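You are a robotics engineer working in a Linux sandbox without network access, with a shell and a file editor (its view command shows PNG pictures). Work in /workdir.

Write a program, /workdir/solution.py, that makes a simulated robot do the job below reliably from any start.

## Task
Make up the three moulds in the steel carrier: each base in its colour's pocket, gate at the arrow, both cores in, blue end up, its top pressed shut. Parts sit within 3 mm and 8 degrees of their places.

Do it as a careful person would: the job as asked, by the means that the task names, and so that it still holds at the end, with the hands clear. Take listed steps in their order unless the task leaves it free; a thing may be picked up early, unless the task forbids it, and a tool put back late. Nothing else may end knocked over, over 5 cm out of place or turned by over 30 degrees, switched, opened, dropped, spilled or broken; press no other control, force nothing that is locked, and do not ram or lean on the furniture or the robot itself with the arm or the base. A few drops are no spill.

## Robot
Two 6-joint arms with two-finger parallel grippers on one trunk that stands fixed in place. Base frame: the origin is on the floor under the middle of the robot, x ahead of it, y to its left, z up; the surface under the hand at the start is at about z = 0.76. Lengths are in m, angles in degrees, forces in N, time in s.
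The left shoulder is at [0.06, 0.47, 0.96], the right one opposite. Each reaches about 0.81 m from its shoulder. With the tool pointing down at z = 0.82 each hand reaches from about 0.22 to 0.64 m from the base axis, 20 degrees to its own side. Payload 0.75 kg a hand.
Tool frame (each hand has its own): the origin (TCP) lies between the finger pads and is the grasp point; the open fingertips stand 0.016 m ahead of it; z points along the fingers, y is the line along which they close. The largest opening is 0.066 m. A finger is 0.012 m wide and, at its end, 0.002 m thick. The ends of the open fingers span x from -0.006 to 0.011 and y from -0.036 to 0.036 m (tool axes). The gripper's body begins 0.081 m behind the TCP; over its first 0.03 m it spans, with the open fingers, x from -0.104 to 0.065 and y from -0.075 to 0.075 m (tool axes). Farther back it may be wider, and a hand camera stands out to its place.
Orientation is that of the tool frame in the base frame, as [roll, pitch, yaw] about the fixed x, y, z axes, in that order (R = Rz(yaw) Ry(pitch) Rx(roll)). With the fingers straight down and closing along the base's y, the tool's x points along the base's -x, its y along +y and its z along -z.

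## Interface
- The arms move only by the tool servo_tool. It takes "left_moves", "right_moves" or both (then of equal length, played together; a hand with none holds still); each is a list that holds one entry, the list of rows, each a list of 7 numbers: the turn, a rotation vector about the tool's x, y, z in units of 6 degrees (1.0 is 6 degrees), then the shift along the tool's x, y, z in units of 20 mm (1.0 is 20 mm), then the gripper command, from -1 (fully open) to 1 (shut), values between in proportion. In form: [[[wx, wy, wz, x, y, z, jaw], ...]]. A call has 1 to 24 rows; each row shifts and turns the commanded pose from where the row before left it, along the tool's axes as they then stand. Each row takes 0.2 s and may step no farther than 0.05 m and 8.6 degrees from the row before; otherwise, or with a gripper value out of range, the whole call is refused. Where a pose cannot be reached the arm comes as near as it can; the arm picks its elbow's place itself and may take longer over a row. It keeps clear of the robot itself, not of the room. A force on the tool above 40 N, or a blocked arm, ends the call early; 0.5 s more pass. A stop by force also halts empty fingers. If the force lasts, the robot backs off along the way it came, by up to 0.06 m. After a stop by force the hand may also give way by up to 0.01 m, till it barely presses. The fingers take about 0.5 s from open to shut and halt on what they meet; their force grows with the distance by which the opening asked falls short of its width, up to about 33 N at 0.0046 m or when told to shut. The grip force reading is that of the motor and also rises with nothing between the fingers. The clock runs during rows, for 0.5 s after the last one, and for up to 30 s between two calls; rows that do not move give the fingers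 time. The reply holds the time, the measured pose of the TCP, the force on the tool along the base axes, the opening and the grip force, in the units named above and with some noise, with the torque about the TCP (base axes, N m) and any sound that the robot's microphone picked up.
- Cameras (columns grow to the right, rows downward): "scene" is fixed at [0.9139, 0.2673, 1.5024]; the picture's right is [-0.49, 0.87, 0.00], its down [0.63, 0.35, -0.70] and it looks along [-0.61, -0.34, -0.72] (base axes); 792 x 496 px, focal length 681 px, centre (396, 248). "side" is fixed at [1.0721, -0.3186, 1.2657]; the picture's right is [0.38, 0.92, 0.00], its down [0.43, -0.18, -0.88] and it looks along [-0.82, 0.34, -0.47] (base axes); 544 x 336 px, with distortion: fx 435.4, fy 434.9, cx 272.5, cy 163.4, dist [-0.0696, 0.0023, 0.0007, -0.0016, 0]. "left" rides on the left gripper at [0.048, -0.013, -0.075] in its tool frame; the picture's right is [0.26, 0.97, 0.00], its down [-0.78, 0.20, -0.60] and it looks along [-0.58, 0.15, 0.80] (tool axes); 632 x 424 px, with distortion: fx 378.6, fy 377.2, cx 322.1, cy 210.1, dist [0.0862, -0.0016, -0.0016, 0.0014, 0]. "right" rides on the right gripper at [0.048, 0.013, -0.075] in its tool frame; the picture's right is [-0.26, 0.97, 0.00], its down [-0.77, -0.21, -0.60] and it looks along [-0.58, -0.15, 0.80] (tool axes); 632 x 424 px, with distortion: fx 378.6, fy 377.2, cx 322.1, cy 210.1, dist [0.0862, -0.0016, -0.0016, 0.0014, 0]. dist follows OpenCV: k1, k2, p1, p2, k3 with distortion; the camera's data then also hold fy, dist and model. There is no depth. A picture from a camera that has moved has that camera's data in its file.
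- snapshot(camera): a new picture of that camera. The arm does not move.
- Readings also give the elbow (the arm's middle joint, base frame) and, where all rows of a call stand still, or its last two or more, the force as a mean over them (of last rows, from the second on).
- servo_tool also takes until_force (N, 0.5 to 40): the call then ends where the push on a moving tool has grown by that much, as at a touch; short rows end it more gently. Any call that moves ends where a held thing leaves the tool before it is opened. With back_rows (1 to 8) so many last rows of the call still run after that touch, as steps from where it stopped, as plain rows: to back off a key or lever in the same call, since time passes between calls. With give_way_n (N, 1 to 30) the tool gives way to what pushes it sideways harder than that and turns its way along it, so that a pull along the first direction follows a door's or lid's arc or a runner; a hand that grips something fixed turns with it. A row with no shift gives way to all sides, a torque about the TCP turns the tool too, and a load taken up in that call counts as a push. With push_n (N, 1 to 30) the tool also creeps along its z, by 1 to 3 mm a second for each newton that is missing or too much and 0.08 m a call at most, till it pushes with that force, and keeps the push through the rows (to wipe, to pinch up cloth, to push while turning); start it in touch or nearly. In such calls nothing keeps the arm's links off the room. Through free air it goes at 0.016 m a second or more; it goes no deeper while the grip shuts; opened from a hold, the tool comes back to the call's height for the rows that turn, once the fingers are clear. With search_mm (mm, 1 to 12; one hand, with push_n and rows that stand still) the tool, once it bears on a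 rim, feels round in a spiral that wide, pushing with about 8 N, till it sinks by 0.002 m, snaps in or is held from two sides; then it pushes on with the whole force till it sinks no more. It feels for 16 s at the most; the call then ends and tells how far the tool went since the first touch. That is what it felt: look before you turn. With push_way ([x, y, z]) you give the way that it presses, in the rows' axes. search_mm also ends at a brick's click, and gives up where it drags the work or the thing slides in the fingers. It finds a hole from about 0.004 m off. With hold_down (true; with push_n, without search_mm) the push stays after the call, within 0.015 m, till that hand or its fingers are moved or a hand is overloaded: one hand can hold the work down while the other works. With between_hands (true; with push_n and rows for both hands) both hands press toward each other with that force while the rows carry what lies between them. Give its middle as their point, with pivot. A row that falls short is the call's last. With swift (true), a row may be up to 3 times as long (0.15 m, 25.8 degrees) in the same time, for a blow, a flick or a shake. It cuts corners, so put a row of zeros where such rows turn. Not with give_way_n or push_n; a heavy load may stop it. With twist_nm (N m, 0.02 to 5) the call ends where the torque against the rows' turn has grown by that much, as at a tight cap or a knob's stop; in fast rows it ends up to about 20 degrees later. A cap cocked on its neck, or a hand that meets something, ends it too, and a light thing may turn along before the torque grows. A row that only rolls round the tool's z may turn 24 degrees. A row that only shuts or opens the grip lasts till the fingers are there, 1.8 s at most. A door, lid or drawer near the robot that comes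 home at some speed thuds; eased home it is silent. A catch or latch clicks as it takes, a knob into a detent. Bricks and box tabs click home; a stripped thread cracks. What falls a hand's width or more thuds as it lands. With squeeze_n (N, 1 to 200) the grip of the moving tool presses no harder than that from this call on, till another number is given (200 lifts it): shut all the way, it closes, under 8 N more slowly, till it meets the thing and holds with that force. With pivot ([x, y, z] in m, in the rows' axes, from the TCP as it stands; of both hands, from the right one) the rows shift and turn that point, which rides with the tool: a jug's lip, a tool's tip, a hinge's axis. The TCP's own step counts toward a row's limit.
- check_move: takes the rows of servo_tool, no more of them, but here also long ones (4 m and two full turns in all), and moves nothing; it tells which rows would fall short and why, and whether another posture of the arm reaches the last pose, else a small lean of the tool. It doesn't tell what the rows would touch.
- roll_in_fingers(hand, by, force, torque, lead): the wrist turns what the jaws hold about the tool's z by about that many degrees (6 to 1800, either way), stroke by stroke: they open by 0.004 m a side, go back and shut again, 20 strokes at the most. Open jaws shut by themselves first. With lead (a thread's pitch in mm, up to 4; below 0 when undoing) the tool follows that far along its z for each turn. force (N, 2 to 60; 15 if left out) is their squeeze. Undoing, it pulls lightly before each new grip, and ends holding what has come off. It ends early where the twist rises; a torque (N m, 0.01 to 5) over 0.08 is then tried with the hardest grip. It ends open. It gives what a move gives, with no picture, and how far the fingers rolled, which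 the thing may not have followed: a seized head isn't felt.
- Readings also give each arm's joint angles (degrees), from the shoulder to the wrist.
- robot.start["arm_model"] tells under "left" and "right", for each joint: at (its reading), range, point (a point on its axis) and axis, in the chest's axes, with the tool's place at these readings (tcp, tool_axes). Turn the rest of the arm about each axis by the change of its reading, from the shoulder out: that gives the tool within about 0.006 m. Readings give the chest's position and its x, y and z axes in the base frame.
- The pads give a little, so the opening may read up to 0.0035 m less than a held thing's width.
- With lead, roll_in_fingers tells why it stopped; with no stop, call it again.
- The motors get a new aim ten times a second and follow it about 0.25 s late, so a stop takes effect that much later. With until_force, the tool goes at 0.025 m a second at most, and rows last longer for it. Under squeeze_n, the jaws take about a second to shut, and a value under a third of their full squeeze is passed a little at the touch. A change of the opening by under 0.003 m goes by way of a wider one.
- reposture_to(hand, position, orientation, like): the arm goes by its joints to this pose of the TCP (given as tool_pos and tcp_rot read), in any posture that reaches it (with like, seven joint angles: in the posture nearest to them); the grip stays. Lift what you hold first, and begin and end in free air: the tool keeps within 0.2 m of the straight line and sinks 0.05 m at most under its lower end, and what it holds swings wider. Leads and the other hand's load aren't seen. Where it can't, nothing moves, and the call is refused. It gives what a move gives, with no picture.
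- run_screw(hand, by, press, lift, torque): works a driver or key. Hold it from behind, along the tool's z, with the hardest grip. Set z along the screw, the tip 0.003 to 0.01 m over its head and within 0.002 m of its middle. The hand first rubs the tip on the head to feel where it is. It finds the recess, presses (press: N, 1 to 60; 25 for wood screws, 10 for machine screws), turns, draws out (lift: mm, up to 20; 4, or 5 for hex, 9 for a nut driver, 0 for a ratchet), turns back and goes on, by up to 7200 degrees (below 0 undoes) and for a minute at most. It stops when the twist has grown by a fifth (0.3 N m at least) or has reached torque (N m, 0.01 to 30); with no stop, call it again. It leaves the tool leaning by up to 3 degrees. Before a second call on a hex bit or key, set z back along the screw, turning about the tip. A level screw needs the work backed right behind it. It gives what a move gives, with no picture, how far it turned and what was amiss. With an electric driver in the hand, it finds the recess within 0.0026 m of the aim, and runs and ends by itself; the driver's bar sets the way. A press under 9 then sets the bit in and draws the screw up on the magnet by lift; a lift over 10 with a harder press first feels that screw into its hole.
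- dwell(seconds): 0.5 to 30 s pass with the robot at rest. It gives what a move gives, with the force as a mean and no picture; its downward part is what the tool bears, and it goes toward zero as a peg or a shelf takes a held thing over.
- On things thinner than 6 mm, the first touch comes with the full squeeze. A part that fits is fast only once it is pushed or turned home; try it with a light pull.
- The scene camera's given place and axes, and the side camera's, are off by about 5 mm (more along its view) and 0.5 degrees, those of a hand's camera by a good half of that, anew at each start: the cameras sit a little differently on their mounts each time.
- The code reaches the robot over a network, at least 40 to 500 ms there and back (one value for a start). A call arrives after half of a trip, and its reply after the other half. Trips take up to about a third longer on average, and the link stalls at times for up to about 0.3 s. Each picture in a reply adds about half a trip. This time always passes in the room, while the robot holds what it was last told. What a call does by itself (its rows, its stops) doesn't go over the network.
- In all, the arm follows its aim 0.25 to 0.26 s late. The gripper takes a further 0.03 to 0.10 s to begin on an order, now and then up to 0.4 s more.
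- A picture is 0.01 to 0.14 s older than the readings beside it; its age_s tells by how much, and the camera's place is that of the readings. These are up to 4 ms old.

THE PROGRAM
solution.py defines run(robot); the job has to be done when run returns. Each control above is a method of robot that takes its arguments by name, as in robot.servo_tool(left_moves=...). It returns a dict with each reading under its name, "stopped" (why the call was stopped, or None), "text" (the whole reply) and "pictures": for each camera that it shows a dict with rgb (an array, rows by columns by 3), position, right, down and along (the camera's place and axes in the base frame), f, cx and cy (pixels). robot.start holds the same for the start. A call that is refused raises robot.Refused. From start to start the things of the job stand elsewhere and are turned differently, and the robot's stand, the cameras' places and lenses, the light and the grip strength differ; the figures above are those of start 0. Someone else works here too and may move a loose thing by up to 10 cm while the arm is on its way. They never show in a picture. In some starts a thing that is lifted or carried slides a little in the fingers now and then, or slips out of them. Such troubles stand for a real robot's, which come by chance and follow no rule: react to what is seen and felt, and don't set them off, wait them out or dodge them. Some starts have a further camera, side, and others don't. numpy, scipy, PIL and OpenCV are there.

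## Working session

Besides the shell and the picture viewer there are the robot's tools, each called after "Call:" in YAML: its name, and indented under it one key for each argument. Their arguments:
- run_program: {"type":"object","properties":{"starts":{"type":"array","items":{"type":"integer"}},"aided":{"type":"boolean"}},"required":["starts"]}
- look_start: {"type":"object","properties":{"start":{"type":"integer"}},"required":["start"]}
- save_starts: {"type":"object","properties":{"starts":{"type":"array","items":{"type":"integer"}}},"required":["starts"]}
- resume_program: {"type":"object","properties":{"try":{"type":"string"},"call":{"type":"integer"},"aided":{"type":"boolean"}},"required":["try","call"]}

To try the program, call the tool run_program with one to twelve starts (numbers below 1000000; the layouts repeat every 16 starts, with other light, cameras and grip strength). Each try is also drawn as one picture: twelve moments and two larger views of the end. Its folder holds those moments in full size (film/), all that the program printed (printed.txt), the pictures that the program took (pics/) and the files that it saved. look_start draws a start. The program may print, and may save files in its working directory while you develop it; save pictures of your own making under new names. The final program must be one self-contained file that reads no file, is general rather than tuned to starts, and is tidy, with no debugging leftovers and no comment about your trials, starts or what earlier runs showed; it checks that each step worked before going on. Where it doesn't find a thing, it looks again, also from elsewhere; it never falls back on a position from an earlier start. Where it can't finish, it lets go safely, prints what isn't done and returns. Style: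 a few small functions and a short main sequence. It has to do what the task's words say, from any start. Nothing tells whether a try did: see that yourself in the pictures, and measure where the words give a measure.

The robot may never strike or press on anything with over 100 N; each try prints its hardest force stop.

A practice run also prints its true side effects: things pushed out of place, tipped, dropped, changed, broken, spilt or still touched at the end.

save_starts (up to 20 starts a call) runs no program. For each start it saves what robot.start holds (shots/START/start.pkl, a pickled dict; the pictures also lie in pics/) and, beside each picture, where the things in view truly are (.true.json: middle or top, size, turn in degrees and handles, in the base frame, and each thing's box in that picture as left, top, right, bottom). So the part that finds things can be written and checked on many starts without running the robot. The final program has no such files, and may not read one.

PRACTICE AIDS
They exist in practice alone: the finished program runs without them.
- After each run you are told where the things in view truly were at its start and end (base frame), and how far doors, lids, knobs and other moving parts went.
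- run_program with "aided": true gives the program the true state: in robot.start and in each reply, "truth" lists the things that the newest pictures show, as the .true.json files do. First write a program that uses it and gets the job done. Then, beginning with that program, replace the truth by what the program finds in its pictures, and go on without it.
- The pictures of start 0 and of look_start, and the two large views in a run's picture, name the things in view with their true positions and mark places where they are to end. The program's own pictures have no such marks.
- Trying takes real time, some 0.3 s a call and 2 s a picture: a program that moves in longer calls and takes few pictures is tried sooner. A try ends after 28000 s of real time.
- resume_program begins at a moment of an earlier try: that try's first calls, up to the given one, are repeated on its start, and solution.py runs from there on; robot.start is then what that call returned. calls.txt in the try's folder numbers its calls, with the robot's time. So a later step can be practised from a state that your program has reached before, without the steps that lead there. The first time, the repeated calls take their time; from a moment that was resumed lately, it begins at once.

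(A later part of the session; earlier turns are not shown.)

Call:
run_program:
  starts: [30000,30001,30002,30003,30005,30007,30010,30013,30016,30017,30018,30019]

```text
start 30000: the program ran to its end; ended at 1186 s after 724 calls; force stops 0; side effects: none; picture: runs/033_start30000/film.png
truly, at the start (base frame, m): steel mould carrier middle [0.496, 0.126, 0.767], turned -89.0 degrees; pink mould base middle [0.379, 0.142, 0.774], turned 63.0 degrees; broad blue-tipped core middle [0.526, -0.075, 0.781], turned -90.0 degrees; narrow blue-tipped core middle [0.486, -0.075, 0.781], turned -90.0 degrees; brown mould base middle [0.386, 0.068, 0.774], turned -90.0 degrees; broad blue-tipped core middle [0.569, -0.142, 0.776], turned 137.0 degrees; narrow blue-tipped core middle [0.486, -0.115, 0.781], turned -90.0 degrees; purple mould base middle [0.389, 0.263, 0.774], turned -100.0 degrees; broad blue-tipped core middle [0.535, -0.303, 0.776], turned -128.0 degrees; narrow blue-tipped core middle [0.44, -0.047, 0.776], turned -11.0 degrees; pink mould top middle [0.459, -0.266, 0.77], turned -105.0 degrees; brown mould top middle [0.374, -0.028, 0.77], turned 20.0 degrees; purple mould top middle [0.382, -0.122, 0.77], turned -94.0 degrees; core stand middle [0.506, -0.115, 0.767], turned -90.0 degrees; wax ring middle [0.646, 0.081, 0.767], turned -82.0 degrees; talc tin lid middle [0.645, 0.2, 0.778], turned -90.0 degrees
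truly, at the end (base frame, m): steel mould carrier middle [0.496, 0.126, 0.767], turned -89.0 degrees; pink mould base middle [0.49, 0.2, 0.78], turned -89.0 degrees; broad blue-tipped core middle [0.496, 0.199, 0.79], turned -89.0 degrees; narrow blue-tipped core middle [0.475, 0.199, 0.79], turned 91.0 degrees; brown mould base middle [0.491, 0.126, 0.78], turned -89.0 degrees; broad blue-tipped core middle [0.498, 0.052, 0.79], turned -89.0 degrees; narrow blue-tipped core middle [0.478, 0.052, 0.79], turned -89.0 degrees; purple mould base middle [0.493, 0.053, 0.78], turned -89.0 degrees; broad blue-tipped core middle [0.497, 0.126, 0.79], turned -89.0 degrees; narrow blue-tipped core middle [0.476, 0.125, 0.79], turned 91.0 degrees; pink mould top middle [0.49, 0.2, 0.802], turned -88.0 degrees; brown mould top middle [0.491, 0.126, 0.802], turned -89.0 degrees; purple mould top middle [0.493, 0.053, 0.802], turned -89.0 degrees; core stand middle [0.505, -0.117, 0.767], turned -89.0 degrees; rubber stamp middle [0.64, -0.34, 0.796], turned -84.0 degrees; bench scale tare button middle [0.634, -0.225, 0.779], slid to -0.0 (shut 0.0, open 0.002)
truly, parts that move: bench scale tare button slides from 0 (shut) to 2 (open) mm: -0 at the start, -0 to -0 on the way, -0 at the end
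All three moulds are made up.

start 30001: the program ran to its end; ended at 1221 s after 675 calls; force stops 0; side effects: none; picture: runs/033_start30001/film.png
truly, at the start (base frame, m): steel mould carrier middle [0.443, 0.195, 0.767], turned -89.0 degrees; pink mould base middle [0.332, 0.181, 0.774], turned -90.0 degrees; broad blue-tipped core middle [0.505, 0.026, 0.776], turned -139.0 degrees; narrow blue-tipped core middle [0.294, -0.037, 0.776], turned 83.0 degrees; brown mould base middle [0.324, 0.11, 0.774], turned -94.0 degrees; broad blue-tipped core middle [0.476, -0.065, 0.781], turned -90.0 degrees; narrow blue-tipped core middle [0.436, -0.065, 0.781], turned -90.0 degrees; purple mould base middle [0.441, 0.365, 0.774], turned 55.0 degrees; broad blue-tipped core middle [0.519, -0.171, 0.776], turned 24.0 degrees; narrow blue-tipped core middle [0.457, -0.185, 0.776], turned 120.0 degrees; pink mould top middle [0.391, -0.195, 0.77], turned 117.0 degrees; brown mould top middle [0.318, 0.041, 0.77], turned 80.0 degrees; purple mould top middle [0.428, 0.043, 0.77], turned -90.0 degrees; core stand middle [0.456, -0.065, 0.767], turned -90.0 degrees; wax ring middle [0.591, 0.09, 0.767], turned -104.0 degrees; wax ring middle [0.596, 0.131, 0.767], turned -82.0 degrees
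truly, at the end (base frame, m): steel mould carrier middle [0.443, 0.195, 0.767], turned -89.0 degrees; pink mould base middle [0.437, 0.27, 0.78], turned -89.0 degrees; broad blue-tipped core middle [0.446, 0.122, 0.79], turned -89.0 degrees; narrow blue-tipped core middle [0.423, 0.196, 0.79], turned -89.0 degrees; brown mould base middle [0.438, 0.196, 0.78], turned -89.0 degrees; broad blue-tipped core middle [0.444, 0.196, 0.79], turned 91.0 degrees; narrow blue-tipped core middle [0.422, 0.269, 0.79], turned 91.0 degrees; purple mould base middle [0.44, 0.122, 0.78], turned -89.0 degrees; broad blue-tipped core middle [0.443, 0.27, 0.79], turned -89.0 degrees; narrow blue-tipped core middle [0.424, 0.121, 0.79], turned -88.0 degrees; pink mould top middle [0.437, 0.27, 0.802], turned -89.0 degrees; brown mould top middle [0.438, 0.196, 0.802], turned -89.0 degrees; purple mould top middle [0.44, 0.122, 0.802], turned -89.0 degrees; power switch middle [0.545, 0.522, 0.964], turned to 90.0 degrees (shut 0.0, open 90.0); emergency stop middle [0.555, 0.513, 1.057], slid to 0.0 (shut 0.0, open 0.007); rubber stamp middle [0.59, -0.29, 0.796], turned -84.0 degrees
truly, parts that move: power switch turns from 0 (shut) to 90 (open) degrees: 90 at the start, 90 to 90 on the way, 90 at the end; emergency stop slides from 0 (shut) to 7 (open) mm: 0 at the start, 0 to 0 on the way, 0 at the end; bench scale tare button slides from 0 (shut) to 2 (open) mm: -0 at the start, -0 to -0 on the way, -0 at the end
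The brown base slipped out of the fingers and has to be found again.
The brown top slipped out of the fingers and has to be found again.
All three moulds are made up.

start 30002: the program ran to its end; ended at 1194 s after 818 calls; force stops 0; side effects: none; picture: runs/033_start30002/film.png
truly, at the start (base frame, m): steel mould carrier middle [0.407, 0.102, 0.767], turned 83.0 degrees; pink mould base middle [0.267, 0.152, 0.774], turned -74.0 degrees; broad blue-tipped core middle [0.447, -0.074, 0.781], turned -95.0 degrees; narrow blue-tipped core middle [0.351, -0.055, 0.776], turned 48.0 degrees; brown mould base middle [0.289, 0.067, 0.774], turned -84.0 degrees; broad blue-tipped core middle [0.444, -0.114, 0.781], turned -95.0 degrees; narrow blue-tipped core middle [0.344, -0.145, 0.776], turned 98.0 degrees; purple mould base middle [0.27, 0.252, 0.774], turned 79.0 degrees; broad blue-tipped core middle [0.39, -0.234, 0.776], turned 48.0 degrees; narrow blue-tipped core middle [0.347, -0.197, 0.776], turned 174.0 degrees; pink mould top middle [0.286, -0.214, 0.77], turned 1.0 degrees; brown mould top middle [0.277, -0.031, 0.77], turned -81.0 degrees; purple mould top middle [0.264, -0.112, 0.77], turned -99.0 degrees; rubber stamp middle [0.54, -0.34, 0.796], turned -84.0 degrees; bench scale tare button middle [0.534, -0.225, 0.779], slid to -0.0 (shut 0.0, open 0.002); wax ring middle [0.546, 0.081, 0.767], turned -82.0 degrees
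truly, at the end (base frame, m): steel mould carrier middle [0.407, 0.102, 0.767], turned 83.0 degrees; pink mould base middle [0.402, 0.029, 0.78], turned 83.0 degrees; broad blue-tipped core middle [0.413, 0.176, 0.79], turned -97.0 degrees; narrow blue-tipped core middle [0.426, 0.099, 0.79], turned 83.0 degrees; brown mould base middle [0.411, 0.102, 0.78], turned 83.0 degrees; broad blue-tipped core middle [0.396, 0.03, 0.79], turned -97.0 degrees; narrow blue-tipped core middle [0.434, 0.174, 0.79], turned -97.0 degrees; purple mould base middle [0.419, 0.176, 0.78], turned 83.0 degrees; broad blue-tipped core middle [0.405, 0.102, 0.79], turned -96.0 degrees; narrow blue-tipped core middle [0.416, 0.027, 0.79], turned -97.0 degrees; pink mould top middle [0.402, 0.029, 0.802], turned 83.0 degrees; brown mould top middle [0.411, 0.102, 0.802], turned 83.0 degrees; purple mould top middle [0.419, 0.176, 0.802], turned 83.0 degrees; rubber stamp middle [0.54, -0.34, 0.796], turned -84.0 degrees; core stand middle [0.424, -0.112, 0.767], turned -95.0 degrees; bench scale tare button middle [0.534, -0.225, 0.779], slid to -0.0 (shut 0.0, open 0.002)
truly, parts that move: bench scale tare button slides from 0 (shut) to 2 (open) mm: -0 at the start, -0 to -0 on the way, -0 at the end
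All three moulds are made up.

start 30003: the program ran to its end; ended at 1022 s after 720 calls; force stops 0; side effects: none; picture: runs/033_start30003/film.png
truly, at the start (base frame, m): steel mould carrier middle [0.422, 0.131, 0.767], turned -91.0 degrees; pink mould base middle [0.324, 0.158, 0.774], turned 165.0 degrees; broad blue-tipped core middle [0.426, -0.075, 0.781], turned -90.0 degrees; narrow blue-tipped core middle [0.386, -0.075, 0.781], turned -90.0 degrees; brown mould base middle [0.319, 0.01, 0.774], turned -77.0 degrees; broad blue-tipped core middle [0.471, -0.088, 0.776], turned -71.0 degrees; narrow blue-tipped core middle [0.317, -0.066, 0.776], turned -75.0 degrees; purple mould base middle [0.279, 0.327, 0.774], turned -62.0 degrees; broad blue-tipped core middle [0.414, -0.229, 0.776], turned -79.0 degrees; narrow blue-tipped core middle [0.455, -0.22, 0.776], turned 156.0 degrees; pink mould top middle [0.289, -0.234, 0.77], turned 121.0 degrees; brown mould top middle [0.239, -0.024, 0.77], turned 8.0 degrees; purple mould top middle [0.306, -0.146, 0.77], turned -81.0 degrees; wax ring middle [0.541, 0.04, 0.767], turned -104.0 degrees; wax ring middle [0.546, 0.081, 0.767], turned -82.0 degrees; core stand middle [0.406, -0.115, 0.767], turned -90.0 degrees
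truly, at the end (base frame, m): steel mould carrier middle [0.422, 0.131, 0.767], turned -91.0 degrees; pink mould base middle [0.418, 0.205, 0.78], turned -90.0 degrees; broad blue-tipped core middle [0.423, 0.131, 0.79], turned -91.0 degrees; narrow blue-tipped core middle [0.402, 0.058, 0.79], turned -92.0 degrees; brown mould base middle [0.417, 0.131, 0.78], turned -90.0 degrees; broad blue-tipped core middle [0.422, 0.057, 0.79], turned 89.0 degrees; narrow blue-tipped core middle [0.403, 0.205, 0.79], turned 89.0 degrees; purple mould base middle [0.417, 0.057, 0.78], turned -91.0 degrees; broad blue-tipped core middle [0.424, 0.204, 0.79], turned -91.0 degrees; narrow blue-tipped core middle [0.402, 0.131, 0.79], turned 90.0 degrees; pink mould top middle [0.418, 0.205, 0.802], turned -90.0 degrees; brown mould top middle [0.417, 0.131, 0.802], turned -90.0 degrees; purple mould top middle [0.417, 0.057, 0.802], turned -90.0 degrees; rubber stamp middle [0.54, -0.34, 0.796], turned -84.0 degrees; core stand middle [0.405, -0.115, 0.767], turned -89.0 degrees; bench scale tare button middle [0.534, -0.225, 0.779], slid to -0.0 (shut 0.0, open 0.002)
truly, parts that move: bench scale tare button slides from 0 (shut) to 2 (open) mm: -0 at the start, -0 to -0 on the way, -0 at the end; top unit drawer slides from 0 (shut) to 370 (open) mm: -0 at the start, -0 to -0 on the way, -0 at the end
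All three moulds are made up.

start 30005: the program ran to its end; ended at 1104 s after 709 calls; force stops 0; side effects: none; picture: runs/033_start30005/film.png
truly, at the start (base frame, m): steel mould carrier middle [0.457, 0.038, 0.767], turned -98.0 degrees; pink mould base middle [0.326, 0.109, 0.774], turned 87.0 degrees; broad blue-tipped core middle [0.476, -0.125, 0.781], turned -90.0 degrees; narrow blue-tipped core middle [0.377, -0.133, 0.776], turned -147.0 degrees; brown mould base middle [0.332, 0.025, 0.774], turned -101.0 degrees; broad blue-tipped core middle [0.519, -0.126, 0.776], turned 107.0 degrees; narrow blue-tipped core middle [0.436, -0.165, 0.781], turned -90.0 degrees; purple mould base middle [0.375, 0.222, 0.774], turned 128.0 degrees; broad blue-tipped core middle [0.519, -0.205, 0.776], turned 167.0 degrees; narrow blue-tipped core middle [0.39, -0.196, 0.776], turned 29.0 degrees; pink mould top middle [0.416, -0.317, 0.77], turned 60.0 degrees; brown mould top middle [0.341, -0.067, 0.77], turned -18.0 degrees; purple mould top middle [0.316, -0.18, 0.77], turned -87.0 degrees; rubber stamp middle [0.59, -0.39, 0.796], turned -84.0 degrees; bench scale tare button middle [0.584, -0.275, 0.779], slid to -0.0 (shut 0.0, open 0.002); core stand middle [0.456, -0.165, 0.767], turned -90.0 degrees
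truly, at the end (base frame, m): steel mould carrier middle [0.457, 0.038, 0.767], turned -98.0 degrees; pink mould base middle [0.463, 0.111, 0.78], turned -98.0 degrees; broad blue-tipped core middle [0.449, -0.035, 0.79], turned -98.0 degrees; narrow blue-tipped core middle [0.428, -0.033, 0.79], turned 82.0 degrees; brown mould base middle [0.452, 0.038, 0.78], turned -98.0 degrees; broad blue-tipped core middle [0.458, 0.037, 0.79], turned -98.0 degrees; narrow blue-tipped core middle [0.438, 0.04, 0.79], turned -98.0 degrees; purple mould base middle [0.443, -0.035, 0.78], turned -98.0 degrees; broad blue-tipped core middle [0.469, 0.11, 0.79], turned -98.0 degrees; narrow blue-tipped core middle [0.448, 0.113, 0.79], turned 82.0 degrees; pink mould top middle [0.463, 0.111, 0.802], turned -98.0 degrees; brown mould top middle [0.452, 0.038, 0.802], turned -98.0 degrees; purple mould top middle [0.443, -0.035, 0.802], turned -98.0 degrees; emergency stop middle [0.555, 0.413, 1.057], slid to 0.0 (shut 0.0, open 0.007); core stand middle [0.454, -0.167, 0.767], turned -90.0 degrees; bench scale tare button middle [0.584, -0.275, 0.779], slid to -0.0 (shut 0.0, open 0.002)
truly, parts that move: bench scale tare button slides from 0 (shut) to 2 (open) mm: -0 at the start, -0 to -0 on the way, -0 at the end; emergency stop slides from 0 (shut) to 7 (open) mm: 0 at the start, 0 to 0 on the way, 0 at the end
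All three moulds are made up.

start 30007: the program ran to its end; ended at 1067 s after 779 calls; force stops 0; side effects: none; picture: runs/033_start30007/film.png
truly, at the start (base frame, m): steel mould carrier middle [0.442, 0.149, 0.767], turned -93.0 degrees; pink mould base middle [0.329, 0.234, 0.774], turned -106.0 degrees; broad blue-tipped core middle [0.46, 0.006, 0.776], turned 101.0 degrees; narrow blue-tipped core middle [0.436, -0.025, 0.781], turned -90.0 degrees; brown mould base middle [0.318, 0.109, 0.774], turned -97.0 degrees; broad blue-tipped core middle [0.52, -0.068, 0.776], turned -150.0 degrees; narrow blue-tipped core middle [0.436, -0.065, 0.781], turned -90.0 degrees; purple mould base middle [0.36, 0.328, 0.774], turned 74.0 degrees; broad blue-tipped core middle [0.497, -0.163, 0.776], turned -154.0 degrees; narrow blue-tipped core middle [0.321, -0.166, 0.776], turned 67.0 degrees; pink mould top middle [0.373, -0.237, 0.77], turned -178.0 degrees; brown mould top middle [0.331, 0.027, 0.77], turned -92.0 degrees; purple mould top middle [0.312, -0.09, 0.77], turned -89.0 degrees; core stand middle [0.456, -0.065, 0.767], turned -90.0 degrees; bench scale tare button middle [0.584, -0.175, 0.779], slid to -0.0 (shut 0.0, open 0.002); rubber stamp middle [0.59, -0.29, 0.796], turned -84.0 degrees
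truly, at the end (base frame, m): steel mould carrier middle [0.442, 0.149, 0.767], turned -93.0 degrees; pink mould base middle [0.442, 0.222, 0.78], turned -93.0 degrees; broad blue-tipped core middle [0.445, 0.148, 0.79], turned 87.0 degrees; narrow blue-tipped core middle [0.427, 0.222, 0.79], turned 88.0 degrees; brown mould base middle [0.439, 0.148, 0.78], turned -93.0 degrees; broad blue-tipped core middle [0.448, 0.222, 0.79], turned -93.0 degrees; narrow blue-tipped core middle [0.419, 0.076, 0.79], turned -94.0 degrees; purple mould base middle [0.434, 0.075, 0.78], turned -93.0 degrees; broad blue-tipped core middle [0.44, 0.075, 0.79], turned -94.0 degrees; narrow blue-tipped core middle [0.424, 0.148, 0.79], turned -93.0 degrees; pink mould top middle [0.442, 0.222, 0.802], turned -92.0 degrees; brown mould top middle [0.439, 0.148, 0.802], turned -93.0 degrees; purple mould top middle [0.434, 0.075, 0.802], turned -94.0 degrees; power switch middle [0.545, 0.522, 0.964], turned to 90.0 degrees (shut 0.0, open 90.0); emergency stop middle [0.555, 0.513, 1.057], slid to 0.0 (shut 0.0, open 0.007); rubber stamp middle [0.59, -0.29, 0.796], turned -84.0 degrees
truly, parts that move: bench scale tare button slides from 0 (shut) to 2 (open) mm: -0 at the start, -0 to -0 on the way, -0 at the end; power switch turns from 0 (shut) to 90 (open) degrees: 90 at the start, 90 to 90 on the way, 90 at the end; emergency stop slides from 0 (shut) to 7 (open) mm: 0 at the start, 0 to 0 on the way, 0 at the end
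The purple top stands too high and is seated anew.
All three moulds are made up.

start 30010: the program ran to its end; ended at 973 s after 731 calls; force stops 0; side effects: none; picture: runs/033_start30010/film.png
truly, at the start (base frame, m): steel mould carrier middle [0.391, 0.107, 0.767], turned -90.0 degrees; pink mould base middle [0.272, 0.204, 0.774], turned -77.0 degrees; broad blue-tipped core middle [0.452, -0.059, 0.781], turned -97.0 degrees; narrow blue-tipped core middle [0.412, -0.054, 0.781], turned -97.0 degrees; brown mould base middle [0.278, 0.066, 0.774], turned 77.0 degrees; broad blue-tipped core middle [0.447, -0.099, 0.781], turned -97.0 degrees; narrow blue-tipped core middle [0.407, -0.094, 0.781], turned -97.0 degrees; purple mould base middle [0.342, 0.283, 0.774], turned -96.0 degrees; broad blue-tipped core middle [0.461, -0.241, 0.776], turned -112.0 degrees; narrow blue-tipped core middle [0.319, -0.18, 0.776], turned 2.0 degrees; pink mould top middle [0.337, -0.256, 0.77], turned -27.0 degrees; brown mould top middle [0.275, -0.023, 0.77], turned -92.0 degrees; purple mould top middle [0.306, -0.105, 0.77], turned -106.0 degrees; core stand middle [0.427, -0.096, 0.767], turned -97.0 degrees; bench scale tare button middle [0.534, -0.225, 0.779], slid to -0.0 (shut 0.0, open 0.002); rubber stamp middle [0.54, -0.34, 0.796], turned -84.0 degrees
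truly, at the end (base frame, m): steel mould carrier middle [0.391, 0.107, 0.767], turned -90.0 degrees; pink mould base middle [0.386, 0.182, 0.78], turned -90.0 degrees; broad blue-tipped core middle [0.393, 0.182, 0.79], turned -91.0 degrees; narrow blue-tipped core middle [0.371, 0.182, 0.79], turned 89.0 degrees; brown mould base middle [0.386, 0.108, 0.78], turned -90.0 degrees; broad blue-tipped core middle [0.392, 0.034, 0.79], turned -90.0 degrees; narrow blue-tipped core middle [0.372, 0.034, 0.79], turned -90.0 degrees; purple mould base middle [0.386, 0.034, 0.78], turned -90.0 degrees; broad blue-tipped core middle [0.392, 0.108, 0.79], turned 89.0 degrees; narrow blue-tipped core middle [0.372, 0.108, 0.79], turned -90.0 degrees; pink mould top middle [0.386, 0.182, 0.802], turned -92.0 degrees; brown mould top middle [0.386, 0.108, 0.802], turned -90.0 degrees; purple mould top middle [0.386, 0.034, 0.802], turned -91.0 degrees; power switch middle [0.495, 0.472, 0.964], turned to 90.0 degrees (shut 0.0, open 90.0); emergency stop middle [0.505, 0.463, 1.057], slid to 0.0 (shut 0.0, open 0.007); rubber stamp middle [0.54, -0.34, 0.796], turned -84.0 degrees
truly, parts that move: bench scale tare button slides from 0 (shut) to 2 (open) mm: -0 at the start, -0 to -0 on the way, -0 at the end; power switch turns from 0 (shut) to 90 (open) degrees: 90 at the start, 90 to 90 on the way, 90 at the end; emergency stop slides from 0 (shut) to 7 (open) mm: 0 at the start, 0 to 0 on the way, 0 at the end
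All three moulds are made up.

start 30013: the program ran to its end; ended at 945 s after 649 calls; force stops 0; side effects: none; picture: runs/033_start30013/film.png
truly, at the start (base frame, m): steel mould carrier middle [0.399, 0.126, 0.767], turned -93.0 degrees; pink mould base middle [0.279, 0.189, 0.774], turned -89.0 degrees; broad blue-tipped core middle [0.426, -0.075, 0.781], turned -90.0 degrees; narrow blue-tipped core middle [0.386, -0.075, 0.781], turned -90.0 degrees; brown mould base middle [0.284, 0.052, 0.774], turned -76.0 degrees; broad blue-tipped core middle [0.47, -0.059, 0.776], turned -98.0 degrees; narrow blue-tipped core middle [0.359, -0.02, 0.776], turned -134.0 degrees; purple mould base middle [0.319, 0.362, 0.774], turned -108.0 degrees; broad blue-tipped core middle [0.472, -0.116, 0.776], turned -74.0 degrees; narrow blue-tipped core middle [0.315, -0.157, 0.776], turned 96.0 degrees; pink mould top middle [0.299, -0.25, 0.77], turned -102.0 degrees; brown mould top middle [0.275, -0.042, 0.77], turned -85.0 degrees; purple mould top middle [0.318, -0.107, 0.77], turned -91.0 degrees; core stand middle [0.406, -0.115, 0.767], turned -90.0 degrees; wax ring middle [0.546, 0.081, 0.767], turned -82.0 degrees; wax ring middle [0.541, 0.04, 0.767], turned -104.0 degrees
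truly, at the end (base frame, m): steel mould carrier middle [0.399, 0.126, 0.767], turned -93.0 degrees; pink mould base middle [0.398, 0.2, 0.78], turned -93.0 degrees; broad blue-tipped core middle [0.404, 0.2, 0.79], turned 88.0 degrees; narrow blue-tipped core middle [0.376, 0.053, 0.79], turned -93.0 degrees; brown mould base middle [0.394, 0.127, 0.78], turned -93.0 degrees; broad blue-tipped core middle [0.401, 0.127, 0.79], turned 87.0 degrees; narrow blue-tipped core middle [0.38, 0.128, 0.79], turned -92.0 degrees; purple mould base middle [0.39, 0.053, 0.78], turned -93.0 degrees; broad blue-tipped core middle [0.397, 0.052, 0.79], turned -93.0 degrees; narrow blue-tipped core middle [0.384, 0.201, 0.79], turned 87.0 degrees; pink mould top middle [0.398, 0.2, 0.802], turned -92.0 degrees; brown mould top middle [0.394, 0.127, 0.802], turned -93.0 degrees; purple mould top middle [0.39, 0.053, 0.802], turned -93.0 degrees; rubber stamp middle [0.54, -0.34, 0.796], turned -84.0 degrees; core stand middle [0.406, -0.115, 0.767], turned -90.0 degrees; bench scale tare button middle [0.534, -0.225, 0.779], slid to -0.0 (shut 0.0, open 0.002)
truly, parts that move: bench scale tare button slides from 0 (shut) to 2 (open) mm: -0 at the start, -0 to -0 on the way, -0 at the end
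All three moulds are made up.

start 30016: the program ran to its end; ended at 1146 s after 782 calls; force stops 0; side effects: none; picture: runs/033_start30016/film.png
truly, at the start (base frame, m): steel mould carrier middle [0.496, 0.126, 0.767], turned -89.0 degrees; pink mould base middle [0.379, 0.142, 0.774], turned 63.0 degrees; broad blue-tipped core middle [0.526, -0.075, 0.781], turned -90.0 degrees; narrow blue-tipped core middle [0.486, -0.075, 0.781], turned -90.0 degrees; brown mould base middle [0.386, 0.068, 0.774], turned -90.0 degrees; broad blue-tipped core middle [0.569, -0.142, 0.776], turned 137.0 degrees; narrow blue-tipped core middle [0.486, -0.115, 0.781], turned -90.0 degrees; purple mould base middle [0.389, 0.263, 0.774], turned -100.0 degrees; broad blue-tipped core middle [0.535, -0.303, 0.776], turned -128.0 degrees; narrow blue-tipped core middle [0.44, -0.047, 0.776], turned -11.0 degrees; pink mould top middle [0.459, -0.266, 0.77], turned -105.0 degrees; brown mould top middle [0.374, -0.028, 0.77], turned 20.0 degrees; purple mould top middle [0.382, -0.122, 0.77], turned -94.0 degrees; core stand middle [0.506, -0.115, 0.767], turned -90.0 degrees; bench scale tare button middle [0.634, -0.225, 0.779], slid to -0.0 (shut 0.0, open 0.002); talc tin lid middle [0.645, 0.2, 0.778], turned -90.0 degrees
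truly, at the end (base frame, m): steel mould carrier middle [0.496, 0.126, 0.767], turned -89.0 degrees; pink mould base middle [0.49, 0.2, 0.78], turned -89.0 degrees; broad blue-tipped core middle [0.498, 0.053, 0.79], turned 91.0 degrees; narrow blue-tipped core middle [0.475, 0.2, 0.79], turned -89.0 degrees; brown mould base middle [0.491, 0.127, 0.78], turned -89.0 degrees; broad blue-tipped core middle [0.497, 0.127, 0.79], turned 91.0 degrees; narrow blue-tipped core middle [0.478, 0.052, 0.79], turned 89.0 degrees; purple mould base middle [0.493, 0.053, 0.78], turned -89.0 degrees; broad blue-tipped core middle [0.496, 0.201, 0.79], turned -89.0 degrees; narrow blue-tipped core middle [0.476, 0.127, 0.79], turned 91.0 degrees; pink mould top middle [0.49, 0.2, 0.802], turned -89.0 degrees; brown mould top middle [0.491, 0.127, 0.802], turned -88.0 degrees; purple mould top middle [0.493, 0.053, 0.802], turned -89.0 degrees; core stand middle [0.506, -0.115, 0.767], turned -90.0 degrees; rubber stamp middle [0.64, -0.34, 0.796], turned -84.0 degrees; bench scale tare button middle [0.634, -0.225, 0.779], slid to -0.0 (shut 0.0, open 0.002)
truly, parts that move: bench scale tare button slides from 0 (shut) to 2 (open) mm: -0 at the start, -0 to -0 on the way, -0 at the end; top unit drawer slides from 0 (shut) to 370 (open) mm: -0 at the start, -0 to -0 on the way, -0 at the end
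All three moulds are made up.

start 30017: the program ran to its end; ended at 1063 s after 765 calls; force stops 0; side effects: none; picture: runs/033_start30017/film.png
truly, at the start (base frame, m): steel mould carrier middle [0.443, 0.195, 0.767], turned -89.0 degrees; pink mould base middle [0.332, 0.181, 0.774], turned -90.0 degrees; broad blue-tipped core middle [0.505, 0.026, 0.776], turned -139.0 degrees; narrow blue-tipped core middle [0.294, -0.037, 0.776], turned 83.0 degrees; brown mould base middle [0.324, 0.11, 0.774], turned -94.0 degrees; broad blue-tipped core middle [0.476, -0.065, 0.781], turned -90.0 degrees; narrow blue-tipped core middle [0.436, -0.065, 0.781], turned -90.0 degrees; purple mould base middle [0.441, 0.365, 0.774], turned 55.0 degrees; broad blue-tipped core middle [0.519, -0.171, 0.776], turned 24.0 degrees; narrow blue-tipped core middle [0.457, -0.185, 0.776], turned 120.0 degrees; pink mould top middle [0.391, -0.195, 0.77], turned 117.0 degrees; brown mould top middle [0.318, 0.041, 0.77], turned 80.0 degrees; purple mould top middle [0.428, 0.043, 0.77], turned -90.0 degrees; core stand middle [0.456, -0.065, 0.767], turned -90.0 degrees; bench scale tare button middle [0.584, -0.175, 0.779], slid to -0.0 (shut 0.0, open 0.002); rubber stamp middle [0.59, -0.29, 0.796], turned -84.0 degrees
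truly, at the end (base frame, m): steel mould carrier middle [0.443, 0.195, 0.767], turned -89.0 degrees; pink mould base middle [0.437, 0.27, 0.78], turned -89.0 degrees; broad blue-tipped core middle [0.446, 0.122, 0.79], turned -90.0 degrees; narrow blue-tipped core middle [0.423, 0.195, 0.79], turned -89.0 degrees; brown mould base middle [0.438, 0.196, 0.78], turned -89.0 degrees; broad blue-tipped core middle [0.444, 0.196, 0.79], turned 91.0 degrees; narrow blue-tipped core middle [0.422, 0.27, 0.79], turned -89.0 degrees; purple mould base middle [0.44, 0.122, 0.78], turned -89.0 degrees; broad blue-tipped core middle [0.443, 0.27, 0.79], turned -89.0 degrees; narrow blue-tipped core middle [0.425, 0.122, 0.79], turned -89.0 degrees; pink mould top middle [0.437, 0.27, 0.802], turned -90.0 degrees; brown mould top middle [0.438, 0.196, 0.802], turned -89.0 degrees; purple mould top middle [0.44, 0.122, 0.802], turned -89.0 degrees; emergency stop middle [0.555, 0.513, 1.057], slid to 0.0 (shut 0.0, open 0.007); rubber stamp middle [0.59, -0.29, 0.796], turned -84.0 degrees; talc tin lid middle [0.595, 0.25, 0.778], turned -90.0 degrees
truly, parts that move: bench scale tare button slides from 0 (shut) to 2 (open) mm: -0 at the start, -0 to -0 on the way, -0 at the end; power switch turns from 0 (shut) to 90 (open) degrees: 90 at the start, 90 to 90 on the way, 90 at the end; emergency stop slides from 0 (shut) to 7 (open) mm: 0 at the start, 0 to 0 on the way, 0 at the end
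The brown top stands too high and is seated anew.
All three moulds are made up.

start 30018: the program ran to its end; ended at 1082 s after 758 calls; force stops 0; side effects: none; picture: runs/033_start30018/film.png
truly, at the start (base frame, m): steel mould carrier middle [0.407, 0.102, 0.767], turned 83.0 degrees; pink mould base middle [0.267, 0.152, 0.774], turned -74.0 degrees; broad blue-tipped core middle [0.447, -0.074, 0.781], turned -95.0 degrees; narrow blue-tipped core middle [0.351, -0.055, 0.776], turned 48.0 degrees; brown mould base middle [0.289, 0.067, 0.774], turned -84.0 degrees; broad blue-tipped core middle [0.444, -0.114, 0.781], turned -95.0 degrees; narrow blue-tipped core middle [0.344, -0.145, 0.776], turned 98.0 degrees; purple mould base middle [0.27, 0.252, 0.774], turned 79.0 degrees; broad blue-tipped core middle [0.39, -0.234, 0.776], turned 48.0 degrees; narrow blue-tipped core middle [0.347, -0.197, 0.776], turned 174.0 degrees; pink mould top middle [0.286, -0.214, 0.77], turned 1.0 degrees; brown mould top middle [0.277, -0.031, 0.77], turned -81.0 degrees; purple mould top middle [0.264, -0.112, 0.77], turned -99.0 degrees; bench scale tare button middle [0.534, -0.225, 0.779], slid to -0.0 (shut 0.0, open 0.002); core stand middle [0.424, -0.112, 0.767], turned -95.0 degrees; wax ring middle [0.541, 0.04, 0.767], turned -104.0 degrees
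truly, at the end (base frame, m): steel mould carrier middle [0.407, 0.102, 0.767], turned 83.0 degrees; pink mould base middle [0.402, 0.029, 0.78], turned 83.0 degrees; broad blue-tipped core middle [0.405, 0.103, 0.79], turned 83.0 degrees; narrow blue-tipped core middle [0.434, 0.175, 0.79], turned -97.0 degrees; brown mould base middle [0.411, 0.102, 0.78], turned 83.0 degrees; broad blue-tipped core middle [0.395, 0.03, 0.79], turned -96.0 degrees; narrow blue-tipped core middle [0.426, 0.1, 0.79], turned 83.0 degrees; purple mould base middle [0.419, 0.176, 0.78], turned 83.0 degrees; broad blue-tipped core middle [0.413, 0.177, 0.79], turned -97.0 degrees; narrow blue-tipped core middle [0.417, 0.027, 0.79], turned -97.0 degrees; pink mould top middle [0.402, 0.029, 0.802], turned 83.0 degrees; brown mould top middle [0.411, 0.102, 0.802], turned 83.0 degrees; purple mould top middle [0.419, 0.176, 0.802], turned 83.0 degrees; rubber stamp middle [0.54, -0.34, 0.796], turned -84.0 degrees; core stand middle [0.424, -0.112, 0.767], turned -95.0 degrees; bench scale tare button middle [0.534, -0.225, 0.779], slid to -0.0 (shut 0.0, open 0.002)
truly, parts that move: bench scale tare button slides from 0 (shut) to 2 (open) mm: -0 at the start, -0 to -0 on the way, -0 at the end
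The purple top stands too high and is seated anew.
All three moulds are made up.

start 30019: the program ran to its end; ended at 923 s after 658 calls; force stops 0; side effects: none; picture: runs/033_start30019/film.png
truly, at the start (base frame, m): steel mould carrier middle [0.422, 0.131, 0.767], turned -91.0 degrees; pink mould base middle [0.324, 0.158, 0.774], turned 165.0 degrees; broad blue-tipped core middle [0.426, -0.075, 0.781], turned -90.0 degrees; narrow blue-tipped core middle [0.386, -0.075, 0.781], turned -90.0 degrees; brown mould base middle [0.319, 0.01, 0.774], turned -77.0 degrees; broad blue-tipped core middle [0.471, -0.088, 0.776], turned -71.0 degrees; narrow blue-tipped core middle [0.317, -0.066, 0.776], turned -75.0 degrees; purple mould base middle [0.279, 0.327, 0.774], turned -62.0 degrees; broad blue-tipped core middle [0.414, -0.229, 0.776], turned -79.0 degrees; narrow blue-tipped core middle [0.455, -0.22, 0.776], turned 156.0 degrees; pink mould top middle [0.289, -0.234, 0.77], turned 121.0 degrees; brown mould top middle [0.239, -0.024, 0.77], turned 8.0 degrees; purple mould top middle [0.306, -0.146, 0.77], turned -81.0 degrees; core stand middle [0.406, -0.115, 0.767], turned -90.0 degrees; bench scale tare button middle [0.534, -0.225, 0.779], slid to -0.0 (shut 0.0, open 0.002); rubber stamp middle [0.54, -0.34, 0.796], turned -84.0 degrees
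truly, at the end (base frame, m): steel mould carrier middle [0.422, 0.131, 0.767], turned -91.0 degrees; pink mould base middle [0.418, 0.205, 0.78], turned -90.0 degrees; broad blue-tipped core middle [0.424, 0.131, 0.79], turned -90.0 degrees; narrow blue-tipped core middle [0.402, 0.057, 0.79], turned -90.0 degrees; brown mould base middle [0.418, 0.131, 0.78], turned -90.0 degrees; broad blue-tipped core middle [0.424, 0.205, 0.79], turned 90.0 degrees; narrow blue-tipped core middle [0.403, 0.205, 0.79], turned 91.0 degrees; purple mould base middle [0.417, 0.057, 0.78], turned -90.0 degrees; broad blue-tipped core middle [0.423, 0.057, 0.79], turned -90.0 degrees; narrow blue-tipped core middle [0.402, 0.131, 0.79], turned -90.0 degrees; pink mould top middle [0.418, 0.205, 0.802], turned -90.0 degrees; brown mould top middle [0.418, 0.131, 0.802], turned -90.0 degrees; purple mould top middle [0.417, 0.057, 0.802], turned -90.0 degrees; power switch middle [0.495, 0.472, 0.964], turned to 90.0 degrees (shut 0.0, open 90.0); emergency stop middle [0.505, 0.463, 1.057], slid to 0.0 (shut 0.0, open 0.007); zero key middle [0.543, 0.513, 0.963], slid to -0.0 (shut 0.0, open 0.002)
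truly, parts that move: bench scale tare button slides from 0 (shut) to 2 (open) mm: -0 at the start, -0 to -0 on the way, -0 at the end; power switch turns from 0 (shut) to 90 (open) degrees: 90 at the start, 90 to 90 on the way, 90 at the end; emergency stop slides from 0 (shut) to 7 (open) mm: 0 at the start, 0 to 0 on the way, 0 at the end; zero key slides from 0 (shut) to 2 (open) mm: -0 at the start, -0 to -0 on the way, -0 at the end
All three moulds are made up.
```

View /workdir/runs/033_start30001/film.png

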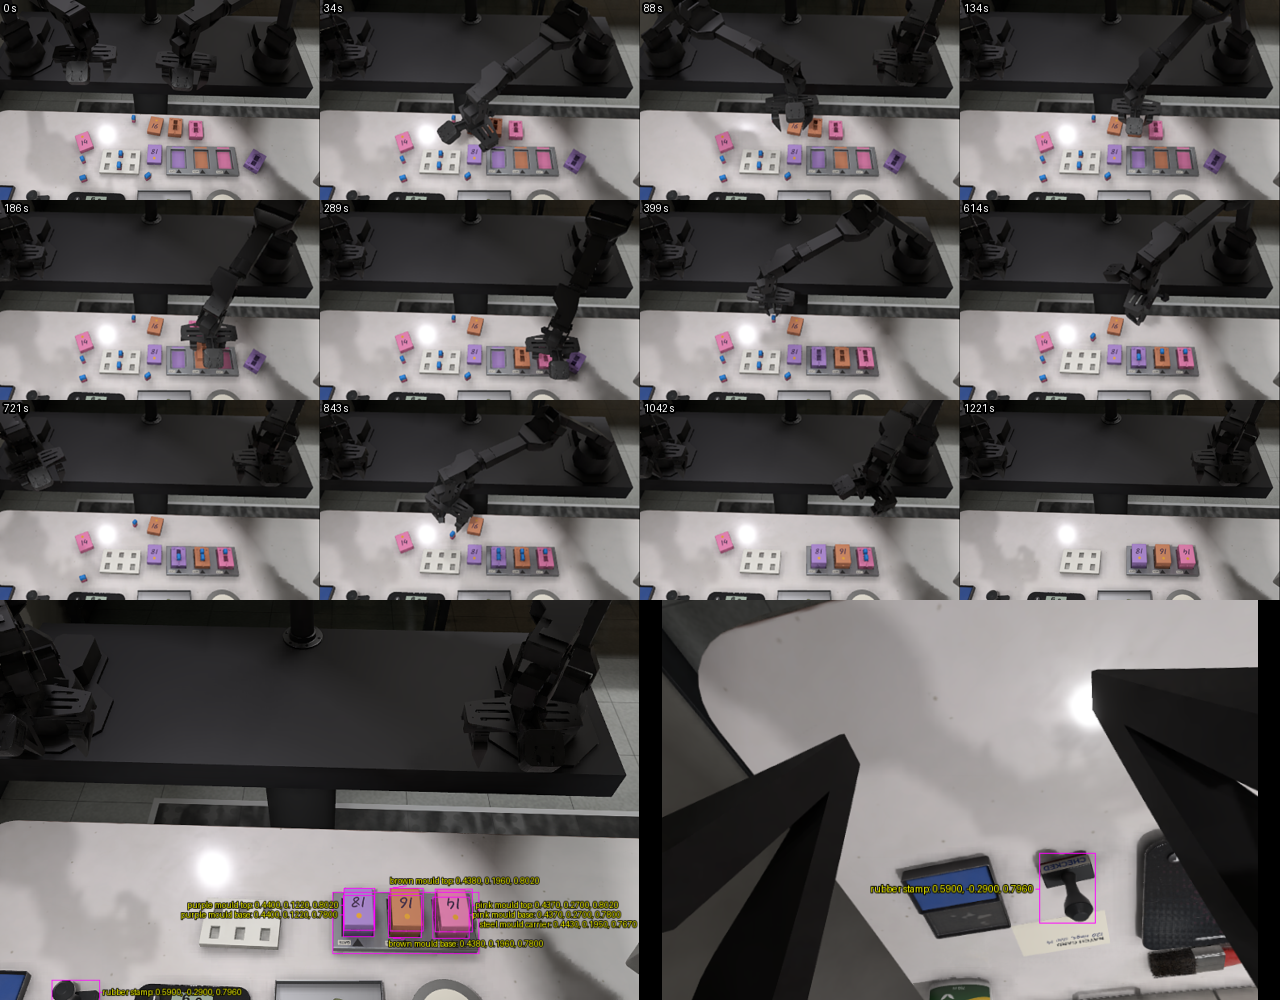

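```bash
cd /workdir && cmp solution.py dev/sol_031.py && cmp solution.py runs/033_start30001/solution.py && echo "final file is the tested one" && cat runs/031_*/printed.txt runs/033_*/printed.txt | sed -E 's/(pink|brown|purple) //' | sort | uniq -c
```

```text
final file is the tested one
     24 All three moulds are made up.
      2 The base slipped out of the fingers and has to be found again.
      3 The top slipped out of the fingers and has to be found again.
      6 The top stands too high and is seated anew.
```

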